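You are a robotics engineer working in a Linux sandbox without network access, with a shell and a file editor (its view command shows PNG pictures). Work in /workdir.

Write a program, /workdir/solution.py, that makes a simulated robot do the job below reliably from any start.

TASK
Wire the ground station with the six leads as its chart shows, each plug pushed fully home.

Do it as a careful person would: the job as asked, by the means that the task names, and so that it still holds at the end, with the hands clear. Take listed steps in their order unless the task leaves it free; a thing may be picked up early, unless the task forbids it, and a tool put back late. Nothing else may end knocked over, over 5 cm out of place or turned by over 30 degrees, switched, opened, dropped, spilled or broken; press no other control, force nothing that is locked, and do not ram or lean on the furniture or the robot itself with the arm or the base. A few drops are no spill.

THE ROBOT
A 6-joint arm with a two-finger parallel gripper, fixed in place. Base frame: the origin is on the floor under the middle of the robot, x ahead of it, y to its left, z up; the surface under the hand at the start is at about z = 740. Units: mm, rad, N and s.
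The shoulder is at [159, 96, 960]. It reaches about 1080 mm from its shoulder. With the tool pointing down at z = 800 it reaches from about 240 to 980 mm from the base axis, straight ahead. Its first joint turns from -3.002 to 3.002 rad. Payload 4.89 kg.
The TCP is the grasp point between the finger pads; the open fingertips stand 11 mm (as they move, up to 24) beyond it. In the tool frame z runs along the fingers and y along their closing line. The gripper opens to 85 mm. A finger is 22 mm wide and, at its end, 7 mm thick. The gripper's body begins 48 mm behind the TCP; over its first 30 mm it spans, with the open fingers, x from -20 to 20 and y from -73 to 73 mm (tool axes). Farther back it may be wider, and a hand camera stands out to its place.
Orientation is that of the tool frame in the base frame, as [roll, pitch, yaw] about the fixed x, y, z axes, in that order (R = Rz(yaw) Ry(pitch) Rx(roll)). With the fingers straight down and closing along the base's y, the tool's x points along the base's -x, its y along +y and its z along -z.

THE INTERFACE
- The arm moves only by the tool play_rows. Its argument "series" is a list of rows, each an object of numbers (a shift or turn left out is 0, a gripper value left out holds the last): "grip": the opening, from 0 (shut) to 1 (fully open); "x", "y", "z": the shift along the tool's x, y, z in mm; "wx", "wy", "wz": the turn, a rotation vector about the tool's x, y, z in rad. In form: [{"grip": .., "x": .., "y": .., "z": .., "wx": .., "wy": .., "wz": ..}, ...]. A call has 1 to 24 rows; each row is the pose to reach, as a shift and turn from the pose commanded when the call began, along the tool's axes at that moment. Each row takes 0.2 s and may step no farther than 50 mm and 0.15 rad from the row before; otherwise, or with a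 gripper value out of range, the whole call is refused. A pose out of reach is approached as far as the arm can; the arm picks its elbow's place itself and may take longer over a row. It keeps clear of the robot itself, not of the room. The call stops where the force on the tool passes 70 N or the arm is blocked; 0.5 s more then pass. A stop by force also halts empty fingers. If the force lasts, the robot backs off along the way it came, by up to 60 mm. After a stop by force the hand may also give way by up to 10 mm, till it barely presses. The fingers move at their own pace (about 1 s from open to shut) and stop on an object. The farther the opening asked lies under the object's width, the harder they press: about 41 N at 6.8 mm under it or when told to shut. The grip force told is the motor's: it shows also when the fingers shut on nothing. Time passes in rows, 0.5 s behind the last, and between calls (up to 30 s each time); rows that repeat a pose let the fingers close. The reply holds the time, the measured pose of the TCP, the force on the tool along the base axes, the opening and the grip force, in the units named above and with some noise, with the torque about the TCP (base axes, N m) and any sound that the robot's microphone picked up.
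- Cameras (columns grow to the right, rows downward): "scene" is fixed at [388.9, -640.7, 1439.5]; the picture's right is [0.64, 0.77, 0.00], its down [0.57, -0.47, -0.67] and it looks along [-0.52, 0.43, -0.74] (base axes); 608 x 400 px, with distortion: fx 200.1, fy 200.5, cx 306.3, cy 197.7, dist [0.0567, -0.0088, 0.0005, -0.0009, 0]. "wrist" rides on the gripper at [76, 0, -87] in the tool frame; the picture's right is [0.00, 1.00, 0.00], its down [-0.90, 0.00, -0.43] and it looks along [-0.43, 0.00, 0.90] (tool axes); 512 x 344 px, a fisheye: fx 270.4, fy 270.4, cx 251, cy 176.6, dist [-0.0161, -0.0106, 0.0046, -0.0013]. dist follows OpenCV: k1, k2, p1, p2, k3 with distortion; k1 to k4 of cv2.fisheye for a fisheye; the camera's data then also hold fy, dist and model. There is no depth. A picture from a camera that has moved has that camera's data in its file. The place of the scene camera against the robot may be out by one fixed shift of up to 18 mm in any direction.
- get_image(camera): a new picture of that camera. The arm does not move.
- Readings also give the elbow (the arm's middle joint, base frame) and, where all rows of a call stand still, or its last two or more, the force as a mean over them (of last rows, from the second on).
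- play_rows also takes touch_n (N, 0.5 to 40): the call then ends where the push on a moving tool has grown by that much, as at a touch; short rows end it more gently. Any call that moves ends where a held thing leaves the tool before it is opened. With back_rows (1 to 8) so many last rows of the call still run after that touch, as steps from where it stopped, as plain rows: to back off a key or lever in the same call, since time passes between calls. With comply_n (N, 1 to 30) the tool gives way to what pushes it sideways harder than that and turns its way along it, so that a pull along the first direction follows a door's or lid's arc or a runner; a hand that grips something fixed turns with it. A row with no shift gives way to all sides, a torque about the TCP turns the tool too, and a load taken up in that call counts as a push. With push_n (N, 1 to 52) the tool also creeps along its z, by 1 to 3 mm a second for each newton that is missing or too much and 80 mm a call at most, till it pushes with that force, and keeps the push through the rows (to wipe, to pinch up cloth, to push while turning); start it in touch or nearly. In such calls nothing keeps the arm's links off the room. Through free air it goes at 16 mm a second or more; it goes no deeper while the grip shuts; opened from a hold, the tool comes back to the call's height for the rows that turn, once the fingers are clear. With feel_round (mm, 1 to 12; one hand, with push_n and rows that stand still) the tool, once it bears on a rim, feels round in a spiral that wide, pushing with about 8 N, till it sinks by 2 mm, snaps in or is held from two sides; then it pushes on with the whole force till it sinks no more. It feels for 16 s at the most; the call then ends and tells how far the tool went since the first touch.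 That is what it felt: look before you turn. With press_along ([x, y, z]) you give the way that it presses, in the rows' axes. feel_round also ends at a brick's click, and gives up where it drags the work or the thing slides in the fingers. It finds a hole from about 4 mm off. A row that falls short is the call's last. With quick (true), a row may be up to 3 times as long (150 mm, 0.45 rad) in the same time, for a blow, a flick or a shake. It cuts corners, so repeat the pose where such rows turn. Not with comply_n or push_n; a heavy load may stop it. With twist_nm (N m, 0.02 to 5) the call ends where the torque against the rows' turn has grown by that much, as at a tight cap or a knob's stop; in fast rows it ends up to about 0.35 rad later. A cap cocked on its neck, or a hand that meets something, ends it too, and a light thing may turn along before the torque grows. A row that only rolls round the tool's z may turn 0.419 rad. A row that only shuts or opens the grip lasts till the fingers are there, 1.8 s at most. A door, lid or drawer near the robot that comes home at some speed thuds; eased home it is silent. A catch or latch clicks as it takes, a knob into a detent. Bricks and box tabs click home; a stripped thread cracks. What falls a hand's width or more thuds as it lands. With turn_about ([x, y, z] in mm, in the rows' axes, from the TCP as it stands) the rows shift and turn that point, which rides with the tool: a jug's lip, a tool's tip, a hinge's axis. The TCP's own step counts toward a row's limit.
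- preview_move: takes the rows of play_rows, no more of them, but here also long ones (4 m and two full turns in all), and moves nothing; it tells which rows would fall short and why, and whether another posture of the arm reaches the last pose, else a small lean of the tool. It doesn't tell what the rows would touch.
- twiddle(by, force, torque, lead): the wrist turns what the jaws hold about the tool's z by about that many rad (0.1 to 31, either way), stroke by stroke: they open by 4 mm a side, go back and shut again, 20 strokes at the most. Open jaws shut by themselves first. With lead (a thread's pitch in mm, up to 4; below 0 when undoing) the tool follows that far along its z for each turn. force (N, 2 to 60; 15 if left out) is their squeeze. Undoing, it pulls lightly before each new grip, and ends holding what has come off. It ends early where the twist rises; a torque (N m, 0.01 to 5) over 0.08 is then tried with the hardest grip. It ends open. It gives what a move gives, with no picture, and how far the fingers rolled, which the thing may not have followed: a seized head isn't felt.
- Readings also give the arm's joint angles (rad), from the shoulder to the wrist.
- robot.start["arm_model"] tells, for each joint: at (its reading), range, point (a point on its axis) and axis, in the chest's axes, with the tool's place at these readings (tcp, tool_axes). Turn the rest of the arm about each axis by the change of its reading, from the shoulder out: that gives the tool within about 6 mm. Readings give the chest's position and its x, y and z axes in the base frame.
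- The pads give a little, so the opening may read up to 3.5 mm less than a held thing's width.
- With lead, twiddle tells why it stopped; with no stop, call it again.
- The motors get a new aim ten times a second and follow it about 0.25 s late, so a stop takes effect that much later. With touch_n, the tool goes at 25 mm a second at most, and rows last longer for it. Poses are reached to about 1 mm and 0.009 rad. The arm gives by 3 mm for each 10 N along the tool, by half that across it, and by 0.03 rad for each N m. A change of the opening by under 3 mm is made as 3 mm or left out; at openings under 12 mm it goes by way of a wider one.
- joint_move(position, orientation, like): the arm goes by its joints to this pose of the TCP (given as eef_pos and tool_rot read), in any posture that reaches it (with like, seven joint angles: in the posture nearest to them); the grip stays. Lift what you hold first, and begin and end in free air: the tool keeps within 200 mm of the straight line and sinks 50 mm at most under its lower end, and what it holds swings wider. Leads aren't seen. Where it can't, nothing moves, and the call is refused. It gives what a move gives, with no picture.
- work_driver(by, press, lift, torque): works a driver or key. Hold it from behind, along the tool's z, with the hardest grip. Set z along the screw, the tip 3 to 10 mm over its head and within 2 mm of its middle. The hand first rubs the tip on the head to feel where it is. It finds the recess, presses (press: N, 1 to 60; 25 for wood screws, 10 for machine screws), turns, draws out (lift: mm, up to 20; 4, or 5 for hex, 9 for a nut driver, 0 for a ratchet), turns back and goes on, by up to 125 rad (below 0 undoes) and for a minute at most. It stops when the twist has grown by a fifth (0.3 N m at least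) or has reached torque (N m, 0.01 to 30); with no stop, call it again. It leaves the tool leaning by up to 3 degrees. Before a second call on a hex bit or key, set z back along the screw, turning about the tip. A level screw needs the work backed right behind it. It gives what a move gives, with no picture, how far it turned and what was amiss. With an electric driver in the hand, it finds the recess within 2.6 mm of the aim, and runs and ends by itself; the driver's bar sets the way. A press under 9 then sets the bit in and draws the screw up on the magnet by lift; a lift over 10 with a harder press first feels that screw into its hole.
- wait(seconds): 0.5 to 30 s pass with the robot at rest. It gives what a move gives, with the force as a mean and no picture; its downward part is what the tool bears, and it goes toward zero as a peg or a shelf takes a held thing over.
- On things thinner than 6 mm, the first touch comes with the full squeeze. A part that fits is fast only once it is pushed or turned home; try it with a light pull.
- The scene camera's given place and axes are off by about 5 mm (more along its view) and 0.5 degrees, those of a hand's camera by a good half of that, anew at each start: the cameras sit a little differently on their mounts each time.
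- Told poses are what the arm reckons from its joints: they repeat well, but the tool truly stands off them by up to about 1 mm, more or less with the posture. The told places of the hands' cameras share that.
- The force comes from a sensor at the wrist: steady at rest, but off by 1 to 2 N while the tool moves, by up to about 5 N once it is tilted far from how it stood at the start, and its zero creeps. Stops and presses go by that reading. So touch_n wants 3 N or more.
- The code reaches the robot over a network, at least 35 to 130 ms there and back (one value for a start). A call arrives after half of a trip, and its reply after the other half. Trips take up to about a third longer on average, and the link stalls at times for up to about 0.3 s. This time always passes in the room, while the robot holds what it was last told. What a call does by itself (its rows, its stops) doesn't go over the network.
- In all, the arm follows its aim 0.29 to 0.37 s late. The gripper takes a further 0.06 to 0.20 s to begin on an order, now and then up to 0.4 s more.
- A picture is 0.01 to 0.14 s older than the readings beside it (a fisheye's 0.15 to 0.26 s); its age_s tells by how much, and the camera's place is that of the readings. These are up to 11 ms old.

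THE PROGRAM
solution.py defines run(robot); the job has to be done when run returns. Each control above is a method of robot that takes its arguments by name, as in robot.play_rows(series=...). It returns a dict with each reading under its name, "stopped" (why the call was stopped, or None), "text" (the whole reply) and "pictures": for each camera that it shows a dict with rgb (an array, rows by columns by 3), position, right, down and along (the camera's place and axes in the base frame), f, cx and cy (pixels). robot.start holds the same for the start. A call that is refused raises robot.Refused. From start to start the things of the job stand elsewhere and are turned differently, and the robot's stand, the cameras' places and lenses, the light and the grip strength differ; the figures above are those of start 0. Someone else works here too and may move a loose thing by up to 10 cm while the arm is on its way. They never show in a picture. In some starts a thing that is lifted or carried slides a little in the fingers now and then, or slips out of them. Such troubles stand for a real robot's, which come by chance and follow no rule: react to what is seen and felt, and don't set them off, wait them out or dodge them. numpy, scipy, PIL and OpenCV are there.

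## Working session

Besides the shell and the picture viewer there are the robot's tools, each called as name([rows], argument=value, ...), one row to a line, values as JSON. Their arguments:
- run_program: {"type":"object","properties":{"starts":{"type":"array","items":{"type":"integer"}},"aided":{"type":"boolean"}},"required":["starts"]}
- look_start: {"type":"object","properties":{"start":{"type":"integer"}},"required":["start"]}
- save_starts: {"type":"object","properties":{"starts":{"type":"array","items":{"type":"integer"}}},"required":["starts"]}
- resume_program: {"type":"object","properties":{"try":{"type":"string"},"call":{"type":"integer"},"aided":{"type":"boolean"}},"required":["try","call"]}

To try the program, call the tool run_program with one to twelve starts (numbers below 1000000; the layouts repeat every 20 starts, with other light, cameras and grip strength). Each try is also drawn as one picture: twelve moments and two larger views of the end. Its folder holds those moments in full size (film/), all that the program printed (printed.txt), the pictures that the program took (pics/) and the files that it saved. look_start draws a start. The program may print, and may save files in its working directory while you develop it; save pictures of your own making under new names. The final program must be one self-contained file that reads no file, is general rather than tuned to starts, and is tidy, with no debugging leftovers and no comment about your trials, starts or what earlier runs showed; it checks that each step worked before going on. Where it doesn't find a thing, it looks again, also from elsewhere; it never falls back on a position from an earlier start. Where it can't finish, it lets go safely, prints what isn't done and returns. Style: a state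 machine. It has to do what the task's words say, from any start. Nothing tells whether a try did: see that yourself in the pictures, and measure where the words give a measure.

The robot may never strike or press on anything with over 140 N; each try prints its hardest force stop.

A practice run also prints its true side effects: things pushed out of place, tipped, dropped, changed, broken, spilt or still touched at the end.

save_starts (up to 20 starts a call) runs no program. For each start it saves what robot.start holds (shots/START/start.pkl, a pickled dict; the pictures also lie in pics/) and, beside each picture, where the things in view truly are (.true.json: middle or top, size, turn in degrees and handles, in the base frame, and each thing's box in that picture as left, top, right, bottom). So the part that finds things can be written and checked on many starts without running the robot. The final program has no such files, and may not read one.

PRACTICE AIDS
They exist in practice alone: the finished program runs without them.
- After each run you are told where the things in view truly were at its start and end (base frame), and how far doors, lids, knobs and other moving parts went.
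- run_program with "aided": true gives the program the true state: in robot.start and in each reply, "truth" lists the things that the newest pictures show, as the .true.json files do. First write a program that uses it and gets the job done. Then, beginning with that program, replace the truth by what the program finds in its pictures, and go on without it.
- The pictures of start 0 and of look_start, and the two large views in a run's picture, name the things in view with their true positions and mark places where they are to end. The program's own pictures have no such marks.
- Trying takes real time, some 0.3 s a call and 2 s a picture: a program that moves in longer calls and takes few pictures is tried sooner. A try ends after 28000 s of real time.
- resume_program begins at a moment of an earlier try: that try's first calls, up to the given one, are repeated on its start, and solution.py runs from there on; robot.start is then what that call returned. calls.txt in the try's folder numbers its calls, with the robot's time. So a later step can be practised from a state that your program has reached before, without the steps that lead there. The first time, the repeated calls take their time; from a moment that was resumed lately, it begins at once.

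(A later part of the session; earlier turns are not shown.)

```bash
cd /workdir; cat src/p5_job.py
```

```text
# ---------------------------------------------------------------- the job

TRIES = 24  # for each link
STOPS = 12  # blocked moves in all
RIM_FORCE, BIND_FORCE, SEAT_FORCE, MOST_FORCE = 9.5, 18.0, 20.0, 26.0
HOME = 1.8  # a plug that has snapped in reads less than this over its seat, unless something lies under it
PROBES = [(0, 0), (-1.5, 0), (1.5, 0), (0, -1.4), (0, 1.4), (-3, 0), (3, 0),
          (-1.5, -1.4), (1.5, 1.4), (-1.5, 1.4), (1.5, -1.4), (-4.5, 0), (4.5, 0)]


class Job:
    """The state machine: each state is a method that returns the next state, or None at the end."""

    def __init__(self, robot):
        self.robot, self.arm = robot, Arm(robot)
        self.random = np.random.default_rng(0)
        self.tries = dict.fromkeys(CHART, 0)
        self.searches = self.stops = 0
        self.plugged = {}       # for each socket that has its plug, the plan that brought it there
        self.rises = {}         # how high each of those plugs last seemed to stand
        self.offsets = []       # how far from the aim the sockets were felt to be
        self.views, self.close_views, self.loose = [], [], []
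        self.doubts = 0         # rounds since a plug last went in
        self.stuck = 0          # of those, the rounds since a lead was last laid out anew
        self.attempts = []      # the places of the plugs that were tried in vain
        self.in_work = None     # the link whose lead was last handled
        self.before = []        # where the other leads' plugs lay when that lead was taken
        self.expected = None    # where its free plug should lie
        self.socket = self.plug = self.planner = self.plan = self.held = None
        self.saved = 0  # DEV

    def log(self, *a):  # DEV
        print("%.0f" % self.arm.reply["time"], *a, file=open("log.txt", "a"))  # DEV

    def save(self, tag, views, **more):  # DEV
        self.saved += 1  # DEV
        pickle.dump(([{k: x for k, x in v.__dict__.items() if k not in ("colours", "open")} for v in views], set(self.plugged), more), open("v%03d_%s.pkl" % (self.saved, tag), "wb"))  # DEV

    def scene(self):  # DEV
        self.scenes = getattr(self, "scenes", 0) + 1  # DEV
        self.robot.get_image(camera="scene")  # DEV
        return self.scenes  # DEV

    def run(self):
        state = self.locate
        while state:
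            try:
                state = state()
            except (Blocked, self.robot.Refused) as reason:
                self.log("BLOCKED in", state.__name__, str(reason)[:60], self.arm.pose[0].round(), self.arm.force.round(), self.arm.opening, "scene", self.scene())  # DEV
                self.stops += 1
                state = self.back_off if self.stops <= STOPS + 2 else self.report

    # ---- finding things

    def locate(self):
        """Find the station from above, first where the scene camera suggests, then all round."""
        arm = self.arm
        arm.use_frame(np.zeros(3), np.eye(3))
        bearing = heading_of(self.robot.start["eef_pos"])
        scene = View(self.robot.start["pictures"]["scene"], arm.frame)
        score, modem, heading = find_station(scene, toward(bearing) * 550)
        places = [modem - toward(heading + math.pi / 2) * 260] if score > 0.4 else []
        places += [toward(bearing + change) * 750 for change in (0, 0.5, -0.5, 1.0, -1.0)]
        for place in places[self.searches:]:
            self.searches += 1
            side = heading_of(place)
            over = toward(side) * np.clip(norm(place[:2]) - 20, 560, 700) + UP * (TABLE_Z + 410)
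            if arm.go([(over, tool_frame(side, -0.15))], FULL_OPENING):
                score, modem, heading = find_station(arm.view(), place)
                if score > 0.5:
                    arm.use_frame(*station_frame(modem, heading))
                    return self.calibrate
        return self.report

    def calibrate(self):
        """Look at the sockets from many sides, to fix both the station and the camera's mount."""
        pictures = []
        for y, tilts, roll, distance in CALIBRATION:
            poses = (look_pose(np.array([0, y, SOCKET_Z]), tool_frame(0, tilt) @ turn(UP * roll), distance)
                     for tilt in tilts)
            if any(self.arm.go([pose], 0) for pose in poses):
                pictures.append(self.arm.picture())
        result = calibrate(pictures, self.arm.frame) if len(pictures) > 2 else None
        if result is None:
            return self.locate
        frame, self.arm.mount = result
        self.arm.use_frame(*frame)
        self.log("calib", len(pictures), "base", self.arm.kin.points[0].round())  # DEV
        return self.survey

    def survey(self):
        """Look over the table from end to end; after a round in vain, from other places."""
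        arm = self.arm
        shift = self.random.uniform((-70, -55), (30, 55)) * (self.doubts > 0)
        self.views, self.close_views = self.close_views, []
        for i in range(7)[::1 if arm.pose[0][1] > -300 else -1]:
            x, tilt = ((-100, 0.06), (-140, -0.3))[i % 2]
            target = np.r_[shift + (x, 30 - 110 * i), 0]
            poses = (look_pose(target, tool_frame(0, tilt + more), 385) for more in (0, 0.15, -0.15, 0.35))
            if any(arm.go(arm.overhead(pose), FULL_OPENING) for pose in poses):
                self.views.append(arm.view())
        self.save("survey", self.views)  # DEV
        self.log("survey", self.saved, "n", len(self.views), "scene", self.scene())  # DEV
        return self.inspect

    def inspect(self):
        """See whether the plugs that were put in are still there. A pop tells that one has come loose."""
        rises = {name: rise_of(self.views, name) for name in self.plugged}
        gone = [name for name in rises if rises[name] is None]
        for name in gone:
            self.log("PULLED", name)  # DEV
            del self.plugged[name], rises[name]
            self.in_work = None
        growth = {name: rise - self.rises.get(name, 0) for name, rise in rises.items()}
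        self.log("  seats", *["%.1f" % rises[name] for name in SOCKETS if name in rises], "/", self.arm.pops)  # DEV
        popped, self.arm.pops, self.rises = self.arm.pops > len(gone), 0, rises
        self.find_loose()
        if popped and growth and max(growth.values()) > 2:
            self.socket = max(growth, key=growth.get)
            return self.retake
        return self.choose

    def find_loose(self):
        self.loose = [plug for kind in PAINT for plug in find_plugs(self.views, kind)
                      if all(norm(plug.pos - seat_of(name)) > 16 for name in self.plugged)]
        self.planner = Planner(self.arm, self.plugged, self.views, self.loose)

    def free_ends(self, plugs, anchor):
        """The plugs that may belong to the lead whose other end is in that socket, each with its doubt."""
        def doubt(plug):
            partner, flat = cord_of(self.views, plug, plugs)
            stayed = any(norm(plug.pos - old.pos) < 8 and plug.axis @ old.axis > 0.95 for old in self.before)
            astray = 0 if self.expected is None else min(norm(plug.pos - self.expected), 160) / 40
            return (10 * (partner is not None) + 3 * flat + 4.5 * stayed + astray + 30 * max(0, 0.8 - plug.match)
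                    + 2 * (plug.pos[2] > 60) + max(0, norm(plug.pos - socket_at(anchor)) - 260) / 15)
        ends = sorted(((doubt(plug), plug) for plug in plugs), key=lambda end: end[0])
        self.log("  ends", *["%s %.1f" % end[::-1] for end in ends[:3]], "off", None if self.expected is None or not ends else (ends[0][1].pos - self.expected).round())  # DEV
        return [end for end in ends if end[0] < min(8.5, ends[0][0] + 1.5)]

    def choose(self):
        """Pick the next socket and a plug for it: a lead that is half in comes first."""
        todo = [link for link in CHART if not self.plugged.keys() >= set(link) and self.tries[link] < TRIES]
        if not todo:
            return self.finish
        link = max(todo, key=lambda link: len(self.plugged.keys() & link) - self.tries[link] // 12 / 2)
        self.tries[link] += 1
        self.doubts += 1
        self.stuck += 1
        self.socket, other = link[::-1] if link[0] in self.plugged else link
        anchored, kind = other in self.plugged, SOCKETS[self.socket][1]
        half_in = [name for name in self.plugged if other_end(name) not in self.plugged and SOCKETS[name][1] == kind]
        if anchored and (self.stuck > 5 or len(half_in) > 1 and self.in_work != link):
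            self.socket, self.stuck, self.in_work = other, 0, link
            return self.retake
        plugs = [plug for plug in self.loose if plug.kind == kind]
        if self.in_work != link:
            self.before, self.expected, self.in_work = [], None, link
        if anchored:
            ends = self.free_ends(plugs, other)
        else:
            count = sum(SOCKETS[name][1] == kind and name not in self.plugged for name in SOCKETS)
            ends = [(norm(plug.pos - socket_at(self.socket)) / 80 + 25 * max(0, 0.8 - plug.match), plug)
                    for plug in plugs[:count]]
        best = self.best_plan(ends, socket_at(other) if anchored else None)
        if best is None:
            self.log("NO PLAN", self.socket, ends, plugs)  # DEV
            self.stuck += 1
            return self.survey
        self.plug, self.plan = best
        self.attempts.append(self.plug.pos)
        if anchored:
            self.expected = self.plug.pos
        elif self.plan.spot is None:
            self.before, self.expected = self.plan.others, self.plan.landing
        self.log("->", self.socket, self.plug, "spot", self.plan.spot, "held", self.plan.grasp.held, "w", self.plan.grasp.width, self.plan.grasp.opening, "cost %.1f" % self.plan.cost, "lean", self.plan.lean, self.plan.landing)  # DEV
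        return self.approach

    def failures(self, plug):
        return sum(norm(plug.pos - place) < 10 for place in self.attempts)

    def best_plan(self, ends, anchor):
        """One of the plugs and the plan for it, or None. What has failed before is less and less liked."""
        def chance():
            return self.random.uniform(0, min(self.doubts - 1, 3) * 1.5)
        ends = sorted(ends, key=lambda end: end[0] + 2 * self.failures(end[1]))
        options = []
        for cost, plug in ends[:4]:
            if not options or cost < min(option[0] for option in options):
                plan = self.planner.direct(plug, self.socket, anchor is not None, chance)
                if plan is not None:
                    options.append((cost + plan.cost + 5 * self.failures(plug), plug, plan))
        for cost, plug in ends[:2]:
            if all(option[0] > cost + 9 for option in options):
                plan = self.planner.restage(plug, anchor, chance, self.failures(plug))
                if plan is not None:
                    options.append((cost + plan.cost + self.failures(plug), plug, plan))
        return min(options, key=lambda option: option[0])[1:] if options else None

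    # ---- taking a plug

    def approach(self):
        """Look at the plug from close by and follow it if it lies a little off."""
        arm, plug, grasp = self.arm, self.plug, self.plan.grasp
        look = approach_of(grasp.pose)[0]
        if not arm.go(arm.overhead(look), max(grasp.opening, 28)):
            self.log("NO WAY")  # DEV
            return self.survey
        views = [arm.view()]
        for side in (40, -40):
            pose = shifted(look, look[1][:, 1] * side + UP * 10)
            if self.planner.hand_fits([pose], 28) and arm.go([pose]):
                views.append(arm.view())
                break
        self.save("near", views, plug=plug.__dict__)  # DEV
        outline = Outline(views, plug.kind, plug.pos)
        now = outline.fit(plug.pos, plug.rot, np.eye(6)[[0, 1, 5]]) if outline.views else plug
        enough = min(0.65, plug.match - 0.05) - 0.08 * min(self.failures(plug) - 1, 3)
        if now.match < enough or norm(now.pos - plug.pos) > 5 or now.axis @ plug.axis < 0.97:
            self.log("MOVED", self.saved, now)  # DEV
            self.close_views = views
            return self.survey
        outline = Outline(views + self.views, plug.kind, now.pos)
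        now = settle(outline, outline.fit(now.pos, now.rot))
        self.log("  near", self.saved, outline.views, now, (now.pos - plug.pos).round(1))  # DEV
        change = turn(swing(plug.axis, now.axis)) if grasp.width > CORD else np.eye(3)
        grasp.pose = (now.pos + change @ (grasp.pose[0] - plug.pos), change @ grasp.pose[1])
        if grasp.width > CORD and plug.kind != BLUE and np.abs(grasp.pose[1][:, 1] @ now.rot[:, 1:]).min() > 0.42:
            grasp.slack = 5.2  # it lies on an edge, so the fingers may find it across its corners
        self.plug = now
        self.planner.plugs = [other for kind in PAINT for other in find_plugs(views + self.views, kind, grasp.pose[0])]
        if self.planner.meets_plug(grasp, now):
            self.log("CROWDED", self.planner.plugs)  # DEV
            self.close_views = views
            return self.survey
        return self.grip

    def grip(self):
        """Lower the fingers round the plug and shut them; the opening tells whether they have it alone."""
        arm, grasp = self.arm, self.plan.grasp
        look, over, pose = approach_of(grasp.pose)
        arm.move(between(arm.aim, look, 25) + between(look, over, 20), grasp.opening)
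        stopped = arm.play(between(arm.aim, pose, 4) + [pose] * 2, touch_n=6)
        self.log("  down", bool(stopped), arm.force.round(1), (arm.pose[0] - pose[0]).round(1))  # DEV
        if norm(arm.pose[0] - pose[0]) > 5:
            self.log("SHORT")  # DEV
            return self.let_go
        arm.ease(UP * bool(stopped))
        for _ in range(2):
            arm.move([arm.aim], 0, rest=1)
            self.log("  shut", arm.opening, arm.force.round(1), (arm.pose[0] - pose[0]).round(1))  # DEV
            if grasp.explains(arm.opening):
                pos, rot = arm.pose
                self.held = Plug(self.plug.kind, (self.plug.pos - pos) @ rot * (1, 0, 1), grasp.held.rot)
                return self.lift
            if arm.opening < grasp.width:
                break
            arm.move([arm.aim], grasp.opening, rest=0)
            arm.move([shifted(arm.aim, UP * 2.5)], rest=1)
        self.save("miss", [arm.view()])  # DEV
        self.log("MISS", self.saved)  # DEV
        return self.let_go

    def retake(self):
        """Draw a plug out of its socket, to put it in afresh; a lead that is then free is laid out anew."""
        arm, name = self.arm, self.socket
        self.plan = self.plugged[name]
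        grasp, lean = self.plan.grasp, self.plan.lean
        self.planner = Planner(arm, self.plugged.keys() - {name}, self.views, self.loose)
        pose = shifted(over_socket(grasp.held, name, lean, 1.5 - PIN[grasp.held.kind]), self.offset())
        first, second = withdrawal(pose)
        self.log("RETAKE", name)  # DEV
        if not arm.go(arm.overhead(second), grasp.width + RELEASE_GAP):
            return self.survey
        arm.move(between(arm.aim, first, 15) + between(first, pose, 6), touch_n=10)
        arm.move([arm.aim], 0, rest=1)
        if not grasp.explains(arm.opening):
            return self.release
        del self.plugged[name]
        self.held = Plug(grasp.held.kind, grasp.held.pos, grasp.held.rot)
        arm.ease(UP * (PIN[self.held.kind] + 12), 3)
        arm.pops = 0
        return self.lay_out if other_end(name) not in self.plugged else self.align

    def lay_out(self):
        """Have the free plug of the held lead come down on a clear place."""
        self.in_work = next(link for link in CHART if self.socket in link)
        self.before, self.expected = self.loose, self.planner.landing(self.socket, self.loose)[0]
        self.plan = replace(self.plan, landing=self.expected)
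        self.arm.go(self.planner.way_to_socket(self.held, self.socket, self.plan.lean)[:1], step=25)
        return self.carry

    def held_now(self):
        pos, rot = self.arm.pose
        return Plug(self.held.kind, pos + rot @ self.held.pos, rot @ self.held.rot)

    def check_hold(self):
        """Measure how far the plug has slid along itself in the fingers. Tells whether it still sits well."""
        view, grasp = self.arm.view(), self.plan.grasp
        self.save("held", [view], held=self.held.__dict__, name=self.socket)  # DEV
        slide = slide_of(view, self.held_now(), grasp.width)
        self.log("   held", self.saved, self.arm.opening, "slide", slide)  # DEV
        if slide is None or not grasp.explains(self.arm.opening):
            return False
        self.held.pos = self.held.along(slide)
        return -4.5 < (self.held.pos - grasp.held.pos) @ self.held.axis < 7

    def lift(self):
        arm, plan = self.arm, self.plan
        arm.move(between(arm.aim, shifted(arm.aim, UP * LIFT), 9), rest=1)
        if plan.spot is None:
            return self.carry
        self.stuck -= 0.6
        return self.let_go if self.lay(plan.spot, plan.grasp.pose) else self.put_down

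    def carry(self):
        """Take the plug to its socket by the first way that is clear."""
        arm, plan = self.arm, self.plan
        if self.check_hold():
            for way in self.planner.ways(self.held, arm.aim, self.socket, plan.lean, plan.landing):
                if self.planner.clear_path([arm.aim] + way[:-1], plan.grasp.width) and arm.go(way, step=25):
                    self.log("  carried", way[1][0].round(), arm.opening, arm.force.round(1), "scene", self.scene())  # DEV
                    return self.align
        self.log("NO CARRY")  # DEV
        return self.put_down

    # ---- plugging in

    def align(self):
        return self.insert if self.check_hold() else self.put_down

    def offset(self):
        return np.median(self.offsets, 0) if self.offsets else np.zeros(3)

    def height(self):
        """How far the held plug stands above its seat."""
        return self.held_now().pos[2] - seat_of(self.socket)[2]

    def rock(self):
        """Keep up the push and rock a plug that binds about its pin."""
        arm = self.arm
        pos, rot = arm.aim
        pivot = pos + rot @ self.held.along(BODY / 2 + PIN[self.held.kind] - 4)
        tilts = [turn(toward(angle) * 0.055) for angle in np.arange(2, 14) * math.tau / 8]
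        arm.play([(pivot + tilt @ (pos - pivot), tilt @ rot) for tilt in tilts] + [arm.aim] * 2)

    def press(self, start):
        """Push down from that pose in steps, giving way sideways. Tells whether the plug snapped in."""
        arm = self.arm
        arm.move(between(arm.aim, start, 6), rest=1)
        rest, snapped, rocks = arm.force, False, 0
        profile = []  # DEV
        for _ in range(24):
            force, entered = arm.force - rest, self.height() < PIN[self.held.kind] - 1.7
            if entered and not snapped and rocks < 3 and force[2] > BIND_FORCE + 3 * rocks:
                rocks += 1
                self.rock()
                profile.append("rock")  # DEV
            elif force[2] > (SEAT_FORCE if snapped else MOST_FORCE if entered else RIM_FORCE):
                break
            else:
                give = np.clip(force * 0.25, -0.8, 0.8)
                if entered:  # a pin that is found far off is aslant, and the hand pulls it upright
                    astray = self.held_now().pos - seat_of(self.socket) - self.offset()
                    give = np.clip(np.clip(astray + give, -3, 3) - astray, -1.2, 1.2)
                upright = turn(turn_vector(start[1] @ arm.pose[1].T) * 0.7 * (force[2] > 5))
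                arm.play([(arm.aim[0] + (give[0], give[1], -2.5), upright @ arm.aim[1])] * 2)
            snapped |= arm.heard("snap")
            profile.append("%.1f/%.0f%s" % (self.height(), (arm.force - rest)[2], "S" if arm.reply.get("heard") else ""))  # DEV
        self.log("  push", *profile, (self.held_now().pos - seat_of(self.socket))[:2].round(1), force[:2].round(1))  # DEV
        return snapped

    def sweep(self, way):
        """Wipe a cord off the socket with the pin of the held plug."""
        poses = [shifted(over_socket(self.held, self.socket, self.plan.lean, height), X * way * x)
                 for x, height in ((-12, 12), (-12, 0.8), (9, 0.5), (32, -0.5), (32, 14), (0, 14))]
        for pose in poses:
            self.arm.play(between(self.arm.aim, pose, 4) + [pose], touch_n=4)
        self.log("  SWEEP")  # DEV

    def insert(self):
        """Push the plug home. Where it meets the rim, try all round; where a cord is in the way, wipe it off."""
        arm, lean, pin = self.arm, self.plan.lean, PIN[self.held.kind]
        probes, sweeps, pops = list(PROBES), [-1, 1, -1], arm.pops
        while probes:
            start = shifted(over_socket(self.held, self.socket, lean, 3), self.offset() + plug_axes(lean) @ (*probes[0], 0))
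            snapped = self.press(start)
            arm.ease(np.zeros(3))
            height = self.height()
            self.log("  eased %.1f" % height, arm.force.round(1))  # DEV
            if snapped and height < HOME:
                self.offsets.append((self.held_now().pos - seat_of(self.socket)) * (1, 1, 0))
                self.plugged[self.socket] = self.plan
                self.held, self.doubts, self.stuck, self.attempts = None, 0, 0, []
                return self.release
            self.log("RIM" if height > pin - 1.7 else "SHORT" if snapped else "NO SNAP", "%.1f" % height)  # DEV
            arm.ease(UP * (pin + 6 - height), 3)
            arm.pops = min(arm.pops, pops)
            if height < pin - 1.7 and not self.check_hold():
                break
            if sweeps and (snapped or height < 3.5 or height > pin + 2.3):
                self.sweep(sweeps.pop(0))
            else:
                probes.pop(0)
        arm.move(between(arm.aim, self.planner.way_to_socket(self.held, self.socket, lean)[0], 10))
        return self.put_down

    def release(self):
        arm = self.arm
        arm.move([arm.aim], max(self.plan.grasp.width + RELEASE_GAP, arm.opening + 7), rest=1)
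        first, second = withdrawal(arm.aim)
        arm.move(between(arm.aim, first, 10) + between(first, second, 15))
        return self.survey

    # ---- recovering

    def lay(self, spot, start):
        """Bring the held plug down on the spot till it touches; tells whether the arm can get there."""
        arm = self.arm
        up, over, end = self.planner.way_to_spot(self.held, start, spot)
        corners = [up, over, shifted(end, UP * 20)]
        if not self.planner.hand_fits([over, end], 30) or not arm.go(corners, step=25):
            return False
        arm.play(between(arm.aim, end, 4) + [end], touch_n=5)
        self.expected = spot.pos
        return True

    def put_down(self):
        """Lay the held plug on the table."""
        other, height = other_end(self.socket), self.arm.pose[0][2]
        if height > TRAVEL_Z:
            self.arm.ease(UP * (TRAVEL_Z - 60 - height), 25)
        spots = self.planner.spots(self.held_now(), socket_at(other) if other in self.plugged else None)
        self.log("PUT DOWN")  # DEV
        for spot in spots[:30]:
            if self.lay(spot, self.arm.pose):
                break
        return self.let_go

    def let_go(self):
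        arm = self.arm
        self.held = None
        arm.ease(np.zeros(3))
        arm.move([arm.aim], max(self.plan.grasp.opening, arm.opening + 4), rest=1)
        arm.move(between(arm.aim, shifted(arm.aim, UP * 40 - arm.aim[1][:, 2] * 30), 15), rest=0)
        return self.survey

    def back_off(self):
        """After a stop: rise a little with a plug that is still held, or else draw the hand back."""
        arm = self.arm
        if self.held is not None and arm.opening > 1 and self.stops <= STOPS:
            arm.ease(UP * 20 * (arm.pose[0][2] < TRAVEL_Z))
            arm.aim = arm.pose
            return self.put_down
        self.held, self.expected = None, None
        arm.play([arm.aim] * 4, max(arm.opening, 25))
        arm.ease(UP * 30 - arm.aim[1][:, 2] * 30, 15)
        arm.aim = arm.pose
        if self.stops > STOPS:
            return self.finish
        return self.survey if arm.mount.any() else self.locate

    def finish(self):
        """Leave the hand above the work."""
        if self.arm.pose[0][2] < TRAVEL_Z - 30:
            self.arm.go(self.arm.overhead(self.arm.aim)[:1])
        return self.report

    def report(self):
        missing = [name for name in SOCKETS if name not in self.plugged]
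        print("Not plugged in: " + ", ".join(missing) if missing else "All six leads are plugged in.")
        return None


def run(robot):
    Job(robot).run()
```

```bash
cd /workdir; ls runs/031_start86; cat runs/031_start86/printed.txt | tail -30; cat runs/031_start86/log.txt | cut -c1-220
```

```text
c0021.pkl
c0081.pkl
c0134.pkl
c0183.pkl
c0240.pkl
c0294.pkl
c0384.pkl
c0446.pkl
c0501.pkl
c0561.pkl
c0617.pkl
c0677.pkl
c0732.pkl
c0776.pkl
c0838.pkl
c0880.pkl
c0935.pkl
calls.txt
film
film.png
log.txt
pics
printed.txt
solution.py
v001_survey.pkl
v002_near.pkl
v003_held.pkl
v004_held.pkl
v005_survey.pkl
v006_near.pkl
v007_held.pkl
v008_held.pkl
v009_survey.pkl
v010_near.pkl
v011_survey.pkl
v012_near.pkl
v013_held.pkl
v014_held.pkl
v015_survey.pkl
v016_near.pkl
v017_held.pkl
v018_held.pkl
v019_survey.pkl
v020_near.pkl
v021_held.pkl
v022_held.pkl
v023_held.pkl
v024_held.pkl
v025_survey.pkl
v026_near.pkl
v027_held.pkl
v028_held.pkl
v029_survey.pkl
v030_near.pkl
v031_held.pkl
v032_held.pkl
v033_survey.pkl
v034_near.pkl
v035_held.pkl
v036_held.pkl
v037_survey.pkl
v038_near.pkl
v039_held.pkl
v040_held.pkl
v041_survey.pkl
v042_near.pkl
v043_held.pkl
v044_held.pkl
v045_survey.pkl
v046_near.pkl
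v047_held.pkl
v048_held.pkl
v049_survey.pkl
v050_near.pkl
v051_survey.pkl
v052_near.pkl
v053_held.pkl
v054_held.pkl
v055_survey.pkl
v056_near.pkl
v057_survey.pkl
v058_near.pkl
v059_held.pkl
v060_held.pkl
v061_survey.pkl
All six leads are plugged in.
26 calib 6 base [-741. -306.  220.]
26 [call 21]
48 survey 1 n 7 scene 1
48   seats / 0
48 -> MODEM USB d(-153.4 -87.8 4.0 h12 t-0 r0 m0.92) spot None held d(-3.3 0.0 26.1 h0 t-36 r0 m0.00) w 16.0 32.0 cost 2.4 lean 0 [-135.  -90.    6.]
75   near 2 7 d(-153.5 -87.8 4.0 h12 t-0 r0 m0.96) [-0.2  0.   0. ]
81   down False [ 0.3  1.2 -1.7] [ 0.1  0.5 -0.5]
84   shut 16.1 [ 0.3  1.3 -1.1] [ 0.   0.5 -0.3]
85    held 3 16.1 slide 0.75
101   carried [-180.  -50.  560.] 16.1 [ 0.7  1.8 -2.9] scene 2
101    held 4 16.1 slide -1.5
110      heard snap [-23.  -1.  68.]
114   push 9.5/-0 8.5/2 7.5/5 6.6/8 5.2/10 4.5/14 0.0/10S 0.0/14 0.0/18 -0.1/23 [-0.3 -1.1] [1.  0.1]
115   eased -0.0 [ 5.   1.2 -2.1]
120 [call 81]
138 survey 5 n 7 scene 3
138   seats 1.6 / 0
138   ends d(-117.5 -100.7 4.0 h158 t-0 r0 m0.91) 0.5 off [ 18. -11.  -2.]
138 -> RECORDER USB d(-117.5 -100.7 4.0 h158 t-0 r0 m0.91) spot None held d(-2.5 -0.0 26.0 h-0 t-32 r-0 m0.00) w 16.0 32.0 cost 1.0 lean 0 None
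154   near 6 7 d(-118.0 -100.6 4.0 h159 t-0 r0 m0.95) [-0.5  0.   0. ]
160   down False [-1.   0.   0.9] [ 0.4  0.7 -0.3]
162   shut 16.1 [-1.  -0.1  1. ] [ 0.5  0.7 -0.2]
164    held 7 16.1 slide 1.5
170   carried [ -78. -172.  104.] 16.1 [ 0.6  1.8 -3.4] scene 4
170    held 8 16.1 slide -0.5
179      heard snap [ -23. -173.   69.]
182   push 10.3/-0 8.6/2 7.0/5 6.9/9 5.1/10 4.3/14 0.4/11S 0.2/17 0.2/20 [-0.3 -1.3] [ 1.1 -0.2]
183   eased 0.3 [ 1.3  1.5 -1.5]
187 [call 134]
207 survey 9 n 7 scene 5
207   seats 1.5 1.4 / 0
207 -> MONITOR 12V p(-82.5 -427.1 6.0 h-8 t-0 r0 m0.87) spot None held p(-2.2 -0.0 24.4 h-0 t-36 r-0 m0.00) w 12.0 28.0 cost 2.0 lean 0 [-135. -428.    6.]
230   near 10 8 p(-82.6 -426.8 6.0 h-7 t-0 r0 m0.91) [-0.1  0.2  0. ]
236   down False [-0.1  0.7 -1.6] [-0.1 -0.2  0.1]
238   shut 11.9 [-0.3  0.6 -1.1] [-0.1 -0.2  0.4]
251 DROP at [-173. -450.  560.]
252      heard thud, thud [-173. -450.  560.]
254 BLOCKED in carry dropped [-173. -450.  560.] [-0. -1. -1.] 0.0 scene 6
258 [call 183]
274 survey 11 n 7 scene 7
274   seats 1.8 0.6 / 0
274 -> MONITOR 12V p(-118.3 -395.8 8.9 h102 t-1 r49 m0.86) spot None held p(-1.6 0.0 23.6 h0 t-36 r0 m0.00) w 12.0 28.0 cost 2.5 lean 0 [-135. -468.    6.]
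290   near 12 8 p(-118.1 -395.1 8.6 h100 t1 r50 m0.93) [ 0.2  0.7 -0.3]
296   down False [-0.7  0.5 -2.1] [0.1 0.4 0.8]
298   shut 17.1 [-0.7  0.4 -2. ] [0.1 0.4 0.8]
300    held 13 17.1 slide 1.25
318   carried [-180. -508.  560.] 16.8 [ 0.1  1.9 -3. ] scene 8
318    held 14 16.8 slide -1.25
327      heard snap [ -22. -519.   68.]
330   push 10.1/0 8.6/4 7.5/5 5.7/8 5.1/11 4.5/15 0.1/11S 0.1/16 -0.0/21 [-1.  -0.8] [0. 0.]
331   eased 0.1 [ 1.1  2.5 -2.7]
335 [call 240]
354 survey 15 n 7 scene 9
354   seats 1.0 0.6 -0.6 / 0
354   ends p(-161.7 -459.2 6.0 h-163 t-0 r0 m0.85) 0.7 p(-106.4 -359.1 7.2 h23 t-10 r-5 m0.78) 20.8 p(-124.4 -345.3 6.0 h52 t-0 r0 m0.75) 22.2 off [-27.   9.   0.]
354 -> POWER 12V p(-161.7 -459.2 6.0 h-163 t-0 r0 m0.85) spot None held p(-2.2 0.0 24.4 h0 t-36 r0 m0.00) w 12.0 28.0 cost 0.0 lean 0 None
371   near 16 7 p(-162.2 -459.4 6.0 h-162 t-0 r0 m0.89) [-0.5 -0.2  0. ]
376   down False [-1.9  0.1  2.7] [-0.2 -0.2 -0.5]
379   shut 11.9 [-2.  -0.1  3.1] [-0.3 -0.4 -0.8]
381    held 17 11.9 slide 1.75
387   carried [ -75. -404.  105.] 11.9 [ 0.5  1.8 -2.5] scene 10
387    held 18 11.9 slide 0.5
396      heard snap [ -21. -405.   70.]
398   push 10.1/1 8.4/4 7.4/6 6.0/9 5.2/12 4.4/17 0.0/12S 0.1/18 0.1/22 [-0.5 -1.3] [-0.6  0.9]
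400   eased 0.1 [-1.1  4.5 -0.8]
404 [call 294]
424 survey 19 n 7 scene 11
424   seats 1.3 0.7 1.2 -1.1 / 0
424 -> POWER 5V p(-109.1 -28.5 6.0 h5 t-0 r0 m0.92) spot None held p(-2.2 0.0 24.4 h0 t-36 r0 m0.00) w 12.0 28.0 cost 1.4 lean 0 [-135. -280.    6.]
448   near 20 6 p(-109.0 -28.3 6.0 h5 t-0 r0 m0.93) [0.1 0.1 0. ]
453   down False [ 0.1  0.7 -1.2] [ 0.2 -0.5  0. ]
456   shut 11.9 [ 0.   0.7 -1. ] [ 0.2 -0.5  0.1]
458    held 21 11.9 slide 1.25
473   carried [-180. -320.  560.] 11.9 [ 0.8  1.7 -2.3] scene 12
473    held 22 11.9 slide -1.5
491      heard snap [ -22. -371.   70.]
491   push 10.2/-0 8.6/3 7.5/5 5.9/7 5.0/11 4.4/13 2.3/16 2.1/20 rock 2.0/18 2.0/23 rock 1.9/24S [-0.9 -0.9] [-0.7  0.1]
493   eased 2.3 [ 1.6  2.5 -0.8]
493 SHORT 2.3
495      heard pop [ -22. -371.   83.]
495    held 23 11.9 slide -1.0
506   SWEEP
518      heard snap [ -22. -371.   70.]
519   push 10.8/6 8.5/6 6.6/9 6.0/12 4.9/16 2.9/15 2.9/21 rock 2.6/19S 2.6/25 [-1. -1.] [-3.1 -0.8]
520   eased 3.1 [ 0.   2.3 -1.3]
520 SHORT 3.1
522      heard pop [ -22. -371.   82.]
522    held 24 11.9 slide 9.25
525 PUT DOWN
537 [call 384]
557 survey 25 n 7 scene 13
557   seats 1.7 0.4 1.7 -0.4 / 0
557 -> POWER 5V p(-135.1 -239.3 6.0 h90 t-0 r0 m0.87) spot None held p(-2.2 -0.0 24.4 h0 t-36 r0 m0.00) w 12.0 28.0 cost 3.3 lean 0 [-135. -270.    6.]
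577   near 26 8 p(-135.2 -238.7 6.0 h90 t-0 r0 m0.92) [-0.1  0.6  0. ]
583   down False [-0.7  1.1 -2.2] [ 0.2 -0.  -0.4]
585   shut 11.9 [-0.4  1.1 -2.4] [ 0.   0.1 -0.5]
587    held 27 11.9 slide 1.25
607   carried [-180. -310.  560.] 11.9 [-0.5  1.8 -2.5] scene 14
607    held 28 11.9 slide -1.5
621      heard snap [ -21. -371.   70.]
622   push 10.6/1 8.4/4 7.4/5 5.7/8 5.3/11 4.3/15 2.4/16 2.3/20 rock 1.7/19S 1.2/24 [-0.7 -0.9] [-1.7  2. ]
623   eased 1.7 [-0.1  2.5 -0.2]
627 [call 446]
648 survey 29 n 7 scene 15
648   seats 1.8 0.6 -0.2 1.7 -1.0 / 0
648   ends p(-115.0 -249.7 6.0 h-125 t-0 r0 m0.84) 0.7 p(12.3 -499.1 84.4 h-90 t-5 r37 m0.68) 9.7 p(16.6 -471.0 76.5 h-93 t-18 r-51 m0.65) 10.4 off [20. 20.  0.]
648 -> RECORDER 5V p(-115.0 -249.7 6.0 h-125 t-0 r0 m0.84) spot None held p(-2.2 0.0 24.4 h-0 t-36 r0 m0.00) w 12.0 28.0 cost 0.0 lean 0 None
661   near 30 8 p(-115.6 -250.1 6.0 h-124 t-0 r0 m0.86) [-0.6 -0.4  0. ]
667   down False [-1.8  0.1  3.5] [ 0.3 -0.1 -0.1]
670   shut 11.9 [-2.  -0.2  4.5] [0.5 0.1 0.1]
671    held 31 11.9 slide 2.0
678   carried [ -76. -276.  106.] 11.9 [-0.1  1.9 -2.6] scene 16
678    held 32 11.9 slide 0.25
690      heard snap [ -22. -277.   71.]
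692   push 9.9/0 8.8/3 7.3/5 6.8/9 5.5/11 5.0/14 4.1/18 rock 0.4/10S 0.4/15 0.4/21 [-1.2 -1.2] [-1.8  0.1]
694   eased 0.4 [-3.3  0.4 -2.1]
698 [call 501]
718 survey 33 n 7 scene 17
718   seats 1.7 0.5 -0.1 0.3 2.3 -0.7 / 0
718 -> RECORDER IN v(-102.3 -164.4 6.0 h-27 t-0 r0 m0.88) spot None held v(-2.2 0.0 24.4 h-0 t-36 r0 m0.00) w 12.0 28.0 cost 0.0 lean 0 [-135. -168.    6.]
738   near 34 7 v(-102.1 -164.7 6.0 h-27 t-0 r0 m0.94) [ 0.1 -0.3  0. ]
743   down False [-0.2  1.4 -0.4] [ 0.  -0.4 -0.1]
746   shut 11.9 [-0.2  1.4 -0.4] [ 0.1 -0.4  0. ]
748    held 35 11.9 slide 0.75
764   carried [-180. -208.  560.] 11.9 [ 0.5  1.8 -2.6] scene 18
764    held 36 11.9 slide -0.5
774      heard snap [ -21. -209.   69.]
777   push 14.4/-0 12.4/-0 10.4/2 9.7/5 6.6/4 5.5/8 4.7/11 0.2/7S 0.0/12 -0.1/15 -0.1/21 [-0.7 -1. ] [0.1 1.7]
778   eased 0.0 [-0.5  2.3 -2. ]
782 [call 561]
802 survey 37 n 7 scene 19
802   seats 1.3 0.5 -0.0 -0.4 0.5 2.2 -0.6 / 0
802   ends v(-182.3 -121.4 6.0 h-177 t-0 r0 m0.93) 1.7 v(-330.7 -482.2 3.3 h-82 t-38 r-26 m0.48) 25.0 v(-142.2 -522.5 6.0 h-3 t-0 r0 m0.67) 26.6 off [-47.  47.   0.]
802 -> RECEIVER OUT v(-182.3 -121.4 6.0 h-177 t-0 r0 m0.93) spot None held v(-2.2 0.0 24.4 h0 t-36 r0 m0.00) w 12.0 28.0 cost 0.0 lean 0 None
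820   near 38 7 v(-182.6 -121.4 6.0 h-177 t-0 r0 m0.96) [-0.3  0.   0. ]
825   down False [-1.6 -1.   2.9] [-0.  -0.2 -0.5]
828   shut 11.9 [-1.5 -1.1  3.2] [-0.  -0.2 -0.3]
830    held 39 11.9 slide 1.75
836   carried [ -76. -108.  110.] 11.9 [-0.4  1.6 -2.7] scene 20
836    held 40 11.9 slide 0.0
847      heard snap [ -22. -109.   70.]
849   push 14.0/-0 12.2/-0 10.8/3 9.6/5 6.7/3 5.7/8 5.2/11 4.4/14 0.1/12S 0.1/16 0.0/22 [-1.2 -1. ] [-1.1 -0.6]
851   eased 0.1 [0.1 1.6 0.6]
855 [call 617]
874 survey 41 n 7 scene 21
874   seats 0.9 0.3 0.5 0.1 -0.4 0.6 2.5 -0.6 / 0
874 -> POWER 9V p(-107.3 -360.1 6.0 h20 t-0 r0 m0.86) spot None held p(-2.2 0.0 24.4 h0 t-36 r-0 m0.00) w 12.0 20.0 cost 2.4 lean 0 [-135. -296.    6.]
894   near 42 8 p(-107.1 -359.9 6.0 h20 t-0 r0 m0.88) [0.2 0.2 0. ]
900   down True [-0.6  1.  -1.4] [-0.1 -1.   3.1]
903   shut 11.9 [-0.2  0.6 -1.6] [-0.4 -1.   4.7]
905    held 43 11.9 slide 1.0
926   carried [-180. -336.  560.] 11.9 [ 0.1  1.3 -2.2] scene 22
926    held 44 11.9 slide -1.75
935      heard snap [ -27. -337.   69.]
939   push 9.7/0 8.6/3 7.4/5 5.9/8 5.1/12 4.5/15 0.3/12S 0.3/17 0.2/20 0.2/26 [-0.9 -1.1] [-0.6  1. ]
940   eased 0.2 [ 0.8  1.3 -1.5]
944 [call 677]
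965 survey 45 n 7 scene 23
965   seats 1.8 0.2 0.6 -0.2 -0.2 0.9 -1.1 1.9 -1.2 / 0
965   ends p(-141.2 -253.8 7.5 h160 t7 r6 m0.87) 1.1 p(9.6 -493.5 87.3 h-98 t-17 r-48 m0.67) 9.9 off [-6. 42.  1.]
965 -> RECEIVER 9V p(-141.2 -253.8 7.5 h160 t7 r6 m0.87) spot None held p(-1.6 -0.0 23.6 h-0 t-36 r-0 m0.00) w 12.0 28.0 cost 0.0 lean 0 None
980   near 46 8 p(-141.4 -253.8 7.7 h161 t7 r3 m0.93) [-0.2  0.   0.2]
986   down False [-1.7 -0.4  1.6] [-0.2  0.2  0.1]
989   shut 11.9 [-1.8 -0.5  1.6] [-0.2  0.3  0.1]
990    held 47 11.9 slide 1.0
996   carried [-75. -72. 104.] 11.9 [-0.7  1.5 -2.2] scene 24
996    held 48 11.9 slide 0.25
1005      heard snap [-21. -73.  70.]
1008   push 9.6/1 8.5/2 7.2/6 5.7/8 5.3/10 4.3/14 0.1/11S 0.0/14 0.1/19 0.1/24 [-0.6 -1.2] [-2.1 -0.8]
1010   eased 0.0 [0.4 1.3 0.4]
1014 [call 732]
1034 survey 49 n 7 scene 25
1034   seats 1.3 -0.5 -0.1 -1.3 -0.0 -1.1 0.8 -0.3 1.9 -0.8 / 0
1034 -> MONITOR IN v(-142.5 -522.2 6.0 h-2 t-0 r0 m0.62) spot v(-145.0 -552.2 6.0 h0 t-0 r0 m0.00) held v(-35.9 1.9 18.9 h176 t-0 r-0 m0.00) w 3.5 13.5 cost 13.4 lean None None
1053   near 50 7 v(-141.7 -523.1 6.0 h-5 t-0 r0 m0.77) [ 0.8 -0.9  0. ]
1059   down False [-1.1 -0.9  0.6] [-0.8 -0.1  0.1]
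1061   shut 2.1 [-1.1 -0.8  0.6] [-0.7 -0.1  0.1]
1071 [call 776]
1088 survey 51 n 7 scene 26
1088   seats 1.7 -0.3 -0.1 -1.1 0.2 -1.2 0.6 -0.2 0.7 -0.3 / 0
1088 -> MONITOR IN v(-143.1 -507.9 6.0 h-19 t-0 r0 m0.85) spot None held v(-2.2 -0.0 24.4 h-0 t-36 r-0 m0.00) w 12.0 28.0 cost 0.5 lean 0 [-135. -436.    6.]
1116   near 52 7 v(-142.7 -507.9 6.0 h-19 t-0 r0 m0.87) [0.3 0.  0. ]
1122   down False [-0.4 -0.5 -0.3] [ 0.2 -0.4 -0.4]
1125   shut 11.9 [-0.5 -0.5 -0.2] [ 0.1 -0.5 -0.3]
1126    held 53 11.9 slide 2.0
1148   carried [-180. -476.  560.] 11.9 [ 0.3  1.1 -2.4] scene 27
1148    held 54 11.9 slide -1.5
1159      heard snap [ -22. -477.   69.]
1162   push 14.9/-0 12.4/0 10.9/3 9.7/6 6.4/6 5.5/9 5.2/12 4.2/16 0.1/13S 0.1/17 0.1/23 [-0.9 -1.2] [-1.4  1.7]
1163   eased 0.1 [-1.   3.4 -0.5]
1167 [call 838]
1187 survey 55 n 7 scene 28
1187   seats 0.8 -0.1 -0.0 -1.3 0.5 -1.2 0.8 0.1 4.3 -0.7 -1.1 / 0
1187   ends v(-98.7 -458.1 11.2 h-147 t21 r10 m0.89) 1.1 off [ 36. -22.   5.]
1187 -> RECORDER OUT v(-98.7 -458.1 11.2 h-147 t21 r10 m0.89) spot None held v(-1.6 0.0 23.6 h-0 t-36 r-0 m0.00) w 12.0 28.0 cost 0.0 lean 0 None
1201   near 56 7 v(-99.3 -458.1 11.4 h-147 t20 r16 m0.95) [-0.6  0.   0.1]
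1206   down False [-0.8 -1.3  2.5] [-0.  -0.4 -0.6]
1209   shut 11.9 [-0.9 -1.5  2.3] [ 0.7 -1.2 -1.5]
1213 DROP at [-110. -398.   94.]
1216 BLOCKED in carry dropped [-110. -398.   94.] [-0. -1.  1.] 0.0 scene 29
1220 [call 880]
1236 survey 57 n 7 scene 30
1236   seats 2.6 0.3 2.0 -1.0 7.0 -3.3 1.2 -1.0 -0.2 0.0 0.5 / 0
1236   ends v(-95.0 -395.9 14.5 h-176 t29 r8 m0.92) 0.0 v(-41.2 -391.1 36.5 h9 t-23 r-16 m0.62) 5.4 off None
1236 -> RECORDER OUT v(-95.0 -395.9 14.5 h-176 t29 r8 m0.92) spot None held v(-1.6 -0.0 23.6 h0 t-36 r0 m0.00) w 12.0 28.0 cost 0.2 lean 0 None
1246   near 58 8 v(-95.2 -395.7 14.7 h-176 t28 r7 m0.95) [-0.2  0.2  0.2]
1252   down False [-0.8 -1.4  1.7] [ 1.1 -0.3 -0.1]
1255   shut 11.9 [-0.7 -1.   0.8] [ 1.7 -1.2 -0. ]
1257    held 59 11.9 slide 0.75
1262   carried [ -74. -242.  111.] 11.9 [-0.3  1.  -2.2] scene 31
1262    held 60 11.9 slide 0.0
1274      heard snap [ -20. -243.   71.]
1276   push 14.5/0 12.7/0 10.6/4 10.1/5 6.8/4 6.3/7 5.0/12 4.4/15 0.3/12S 0.3/17 0.3/23 [-1.2 -1.1] [-0.8  0.7]
1277   eased 0.3 [ 2.5 -0.5 -1. ]
1281 [call 935]
1302 survey 61 n 7 scene 32
1302   seats 0.9 -0.4 0.2 -1.1 0.3 -0.7 -0.8 0.6 0.0 2.3 0.0 -0.4 / 0
```

```bash
cd /workdir; cat dev/devtail.py dev/drop.py; grep -n -A40 'POWER 9V' runs/031_start75/log.txt | cut -c1-250 | tail -70
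```

```text
class Counting:
    def __init__(self, robot, n=0):
        self.__dict__.update(_robot=robot, n=n, start=robot.start, Refused=robot.Refused)

    def __getattr__(self, name):
        f = getattr(self._robot, name)
        def call(**k):
            self.__dict__["n"] += 1
            return f(**k)
        return call


class DevJob(Job):
    def checkpoint(self):
        d = {k: v for k, v in self.__dict__.items() if k not in ("robot", "arm", "views", "close_views", "planner", "locate", "loose")}
        a = {k: v for k, v in self.arm.__dict__.items() if k not in ("robot", "reply", "kin", "truth")}
        import copyreg
        def plain(o):
            if isinstance(o, (Plug, Grasp, Plan)): return (type(o).__name__, {k: plain(v) for k, v in o.__dict__.items()}, "obj")
            if isinstance(o, list): return [plain(x) for x in o]
            if isinstance(o, dict): return {k: plain(v) for k, v in o.items()}
            return o
        start = {k: v for k, v in self.robot.start.items() if k not in ("pictures", "truth")}
        pickle.dump((plain(d), a, start), open("c%04d.pkl" % self.robot.n, "wb"))
        self.log("[call %d]" % self.robot.n)

    def survey(self):
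        self.checkpoint()
        if self.doubts >= DEV_DOUBTS:
            self.log("ABORT")
            return self.finish
        return Job.survey(self)

    def restore(self, path):
        d, a, start = pickle.load(open(path, "rb"))
        def full(o):
            if isinstance(o, tuple) and len(o) == 3 and isinstance(o[2], str) and o[2] == "obj":
                return globals()[o[0]](**{k: full(v) for k, v in o[1].items()})
            if isinstance(o, list): return [full(x) for x in o]
            if isinstance(o, dict): return {k: full(v) for k, v in o.items()}
            return o
        self.__dict__.update(full(d))
        self.arm.__dict__.update(a)
        self.arm.kin = Kinematics(start, self.arm.frame)
        self.arm.read(self.arm.reply)
        self.robot.__dict__.update(start=start, n=int(path[-8:-4]))
        self.doubts = min(self.doubts, 1)
        self.locate = self.survey


def run(robot):
    if RESUME:
        import types
        reply = robot.start
        robot = Counting(robot)
        robot.__dict__["start"] = dict(pickle.load(open(RESUME, "rb"))[2], **{k: v for k, v in reply.items() if k != "arm_model"})
        job = DevJob(robot)
        job.restore(RESUME)
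    else:
        job = DevJob(Counting(robot))
    job.run()


_carry = Job.carry
def carry(self):
    arm, plan = self.arm, self.plan
    if not hasattr(self, "luck"):
        self.luck, self.drops = np.random.default_rng(int(abs(arm.mount).sum() * 1e6)), 0
    if plan.spot is not None or self.drops >= 4 or self.luck.uniform() > 0.3:
        return _carry(self)
    self.drops += 1
    way = next((w for w in (arm.kin.through([arm.aim] + c, 25) for c in self.planner.ways(self.held, arm.aim, self.socket, plan.lean, plan.landing)) if w and arm.reaches(w)), None)
    if way is None: return _carry(self)
    arm.move(way[:self.luck.integers(1, len(way) + 1)], rest=0)
    self.log("DROP at", arm.pose[0].round())
    arm.play([arm.aim] * 3, 30)
    arm.play([arm.aim] * 3, 0)
    raise Blocked("dropped")
Job.carry = carry
171:926 -> POWER 9V p(-178.4 -40.8 6.0 h-7 t-0 r0 m0.90) spot None held p(-2.2 -0.0 24.4 h-0 t-36 r-0 m0.00) w 12.0 28.0 cost 0.4 lean 0 [-135. -296.    6.]
172-948   near 42 7 p(-178.2 -40.9 6.0 h-7 t-0 r0 m0.90) [ 0.2 -0.1  0. ]
173-954   down False [1.4 0.4 0.8] [-0.2 -0.4 -0.3]
174-957   shut 12.1 [1.4 0.4 1. ] [-0.3 -0.5 -0.1]
175-958    held 43 12.1 slide 1.5
176-974   carried [-180. -336.  560.] 12.1 [ 2.4 -0.1 -0.6] scene 26
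177-974    held 44 12.1 slide 1.0
178-996   push 9.6/-0 7.9/3 7.1/6 5.7/7 4.9/11 4.1/14 1.9/16 1.9/21 rock 1.7/21 1.6/24 rock 1.6/26 rock 1.5/26 1.4/32 [ 0.7 -1. ] [-0.6 -0.7]
179-998   eased 3.4 [-0.8 -0.   3. ]
180-998 NO SNAP 3.4
181-1000    held 45 12.1 slide -0.25
182-1011   SWEEP
183-1032   push 9.3/0 9.3/5 6.9/5 5.5/8 4.8/10 4.0/15 1.9/14 1.9/20 rock 1.9/21 2.0/25 rock 1.9/25 rock 1.8/26 [ 0.3 -1.1] [-2.1 -0.2]
184-1034   eased 2.8 [2.1 0.6 2.7]
185-1034 NO SNAP 2.8
186-1036    held 46 12.1 slide -0.25
187-1047   SWEEP
188-1056      heard snap [ -21. -337.   72.]
189-1058   push 9.8/0 8.4/5 7.2/6 6.1/8 5.0/12 4.3/15 1.5/15S 0.6/19 0.1/23 [ 0.2 -0.9] [2.  1.6]
190-1059   eased 1.0 [ 2.3 -2.5  2.4]
191-1063 [call 792]
192-1083 survey 47 n 7 scene 27
193-1083   seats 0.2 0.1 2.5 0.2 -0.6 -0.7 0.4 0.6 -1.3 / 0
194-1083   ends p(-110.6 -332.1 6.0 h-132 t-0 r0 m0.82) 1.1 off [ 24. -36.   0.]
195-1083 -> RECEIVER 9V p(-110.6 -332.1 6.0 h-132 t-0 r0 m0.82) spot None held p(-2.2 -0.0 24.4 h-0 t-36 r0 m0.00) w 12.0 28.0 cost 0.0 lean 0 None
196-1099   near 48 8 p(-110.9 -332.5 6.0 h-132 t-0 r0 m0.80) [-0.3 -0.4  0. ]
197-1105   down False [ 0.9 -1.9 -0.6] [ 0.2  0.3 -0. ]
198-1108   shut 12.1 [ 0.8 -1.8 -0.6] [ 0.2  0.3 -0. ]
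199-1109    held 49 12.1 slide 1.75
200-1116   carried [-76. -72. 106.] 12.1 [ 2.3  0.2 -0.3] scene 28
201-1116    held 50 12.1 slide 0.0
202-1125      heard snap [-20. -73.  71.]
203-1127   push 9.7/-0 8.1/3 7.0/6 5.8/8 5.0/11 4.1/14 -0.0/11S -0.1/17 -0.1/22 [ 0.9 -1.3] [-1.3  0.6]
204-1128   eased -0.1 [2.8 0.2 0.7]
205-1132 [call 846]
206-1152 survey 51 n 7 scene 29
207-1152   seats 0.7 -0.7 -0.1 0.8 -0.6 -0.5 -0.7 0.2 0.9 -1.3 / 0
208-1152 -> MONITOR IN v(-135.6 -473.1 6.0 h-21 t-0 r0 m0.87) spot None held v(-2.2 -0.0 24.4 h-0 t-36 r-0 m0.00) w 12.0 28.0 cost 0.0 lean 0 [-135. -436.    6.]
209-1172   near 52 7 v(-135.0 -473.0 6.0 h-21 t-0 r0 m0.90) [0.5 0.1 0. ]
210-1178   down False [ 1.2 -0.1  0. ] [ 0.  -0.1 -0.2]
211-1181   shut 12.1 [1.1 0.  0.2] [ 0.  -0.1 -0.1]
```

```bash
cd /workdir; cat dev/hv.py; cat dev/lib.py | head -60; python3 dev/hv.py 031_start86 22 23 24 28 2>&1 | tail -3
```

```text
# hv.py run n... : crops of in-hand/near views with the expected plug drawn
exec(open('/workdir/dev/lib.py').read())
ims=[]; S=float(os.environ.get('S',2)); W=int(os.environ.get('W',80))
for a in sys.argv[1:]:
    if not a[0].isdigit(): run=a; continue
    n,_,ks=a.partition(':'); f=glob.glob(f'{run}/v{int(n):03d}_*.pkl')[0]; V,pl,more=loadv(f)
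    for k in ks or '0':
        v=V[int(k)]; pos,rot=v.hand[0]
        if 'held' in more: h=Plug(**more['held']); P=[Plug(h.kind,pos+rot@h.pos,rot@h.rot)]
        elif 'plug' in more: P=[Plug(**more['plug'])]
        else: P=[]
        c=v.project(P[0].along(5) if P else pos+rot[:,2]*20) if not os.environ.get('AT') else v.project(np.array(eval(os.environ['AT']),float))
        im=draw(v,[] if os.environ.get('N') else P,S); im=cv2.copyMakeBorder(im,*[int(W*S)]*4,cv2.BORDER_CONSTANT)
        x,y=(c*S).astype(int).clip(0,(int(512*S),int(344*S))); im=im[y:y+int(2*W*S),x:x+int(2*W*S)].copy()
        cv2.putText(im,f'{run[-2:]} {n}:{k} {f.split("_")[-1][:-4]}',(3,14),0,0.45,(0,255,255),1); ims.append(im)
c=int(os.environ.get('C',4))
while len(ims)%c: ims.append(ims[0]*0)
cv2.imwrite('view/a.png',np.vstack([np.hstack(ims[i:i+c]) for i in range(0,len(ims),c)]))
import glob,pickle,sys,time,json,os
exec(''.join(open(f).read() for f in sorted(glob.glob('/workdir/src/p*.py'))))
np.set_printoptions(precision=1,suppress=True,linewidth=200)
def mkview(d):
    v=View.__new__(View); v.__dict__.update(d); v.fisheye=True; v.colours=None; return v
def load(p): return [mkview(d) for d in pickle.load(open(p,'rb'))]
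def draw(v,plugs,scale=1):
    im=cv2.resize(np.ascontiguousarray(v.rgb[...,::-1]),None,fx=scale,fy=scale,interpolation=cv2.INTER_CUBIC)
    for p in plugs:
        h=np.array([BODY,WIDTH[p.kind],THICKNESS[p.kind]])/2
        C=np.array(list(itertools.product((-1,1),repeat=3)))*h@p.rot.T+p.pos
        f=lambda P:((v.project(P)+0.5)*scale-0.5).round().astype(np.int32)
        cv2.polylines(im,[cv2.convexHull(f(C))],True,(0,0,0) if p.kind!=BLUE else (255,255,255),1)
        cv2.line(im,f(p.along(13)).tolist(),f(p.along(13+PIN[p.kind])).tolist(),(0,255,0),1)
    return im
def truth(v):
    T=v.truth['things'] if isinstance(v.truth,dict) else v.truth; out=[]
    for t in T:
        if 'plug' in t['name']:
            k=t['name'].split()[0]; c=(np.array(t['centre'])-v.frame[0])@v.frame[1]; h=math.radians(t['yaw']-90)-heading_of(v.frame[1][:,0])
            out.append((k,c,wrap(h),t.get('tilt')))
    return out
class FakeRobot:
    class Refused(Exception): pass
    def __init__(s,start): s.start=pickle.load(open(f'/workdir/shots/{start%20}/start.pkl','rb'))
    def preview_move(s,series): return {'text':'every row is in reach'}
def loadv(p):
    d,plugged,more=pickle.load(open(p,'rb')); return [mkview(x) for x in d],plugged,more
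    n,_,ks=a.partition(':'); f=glob.glob(f'{run}/v{int(n):03d}_*.pkl')[0]; V,pl,more=loadv(f)
                                                   ~~~^^^
ValueError: invalid literal for int() with base 10: '031_start86'
```

```bash
cd /workdir; N=1 S=3 W=70 python3 dev/hv.py runs/031_start86 22 23 24 28 runs/031_start75 44 45 46 48 2>&1 | tail -3
```

```text
(no output)
```

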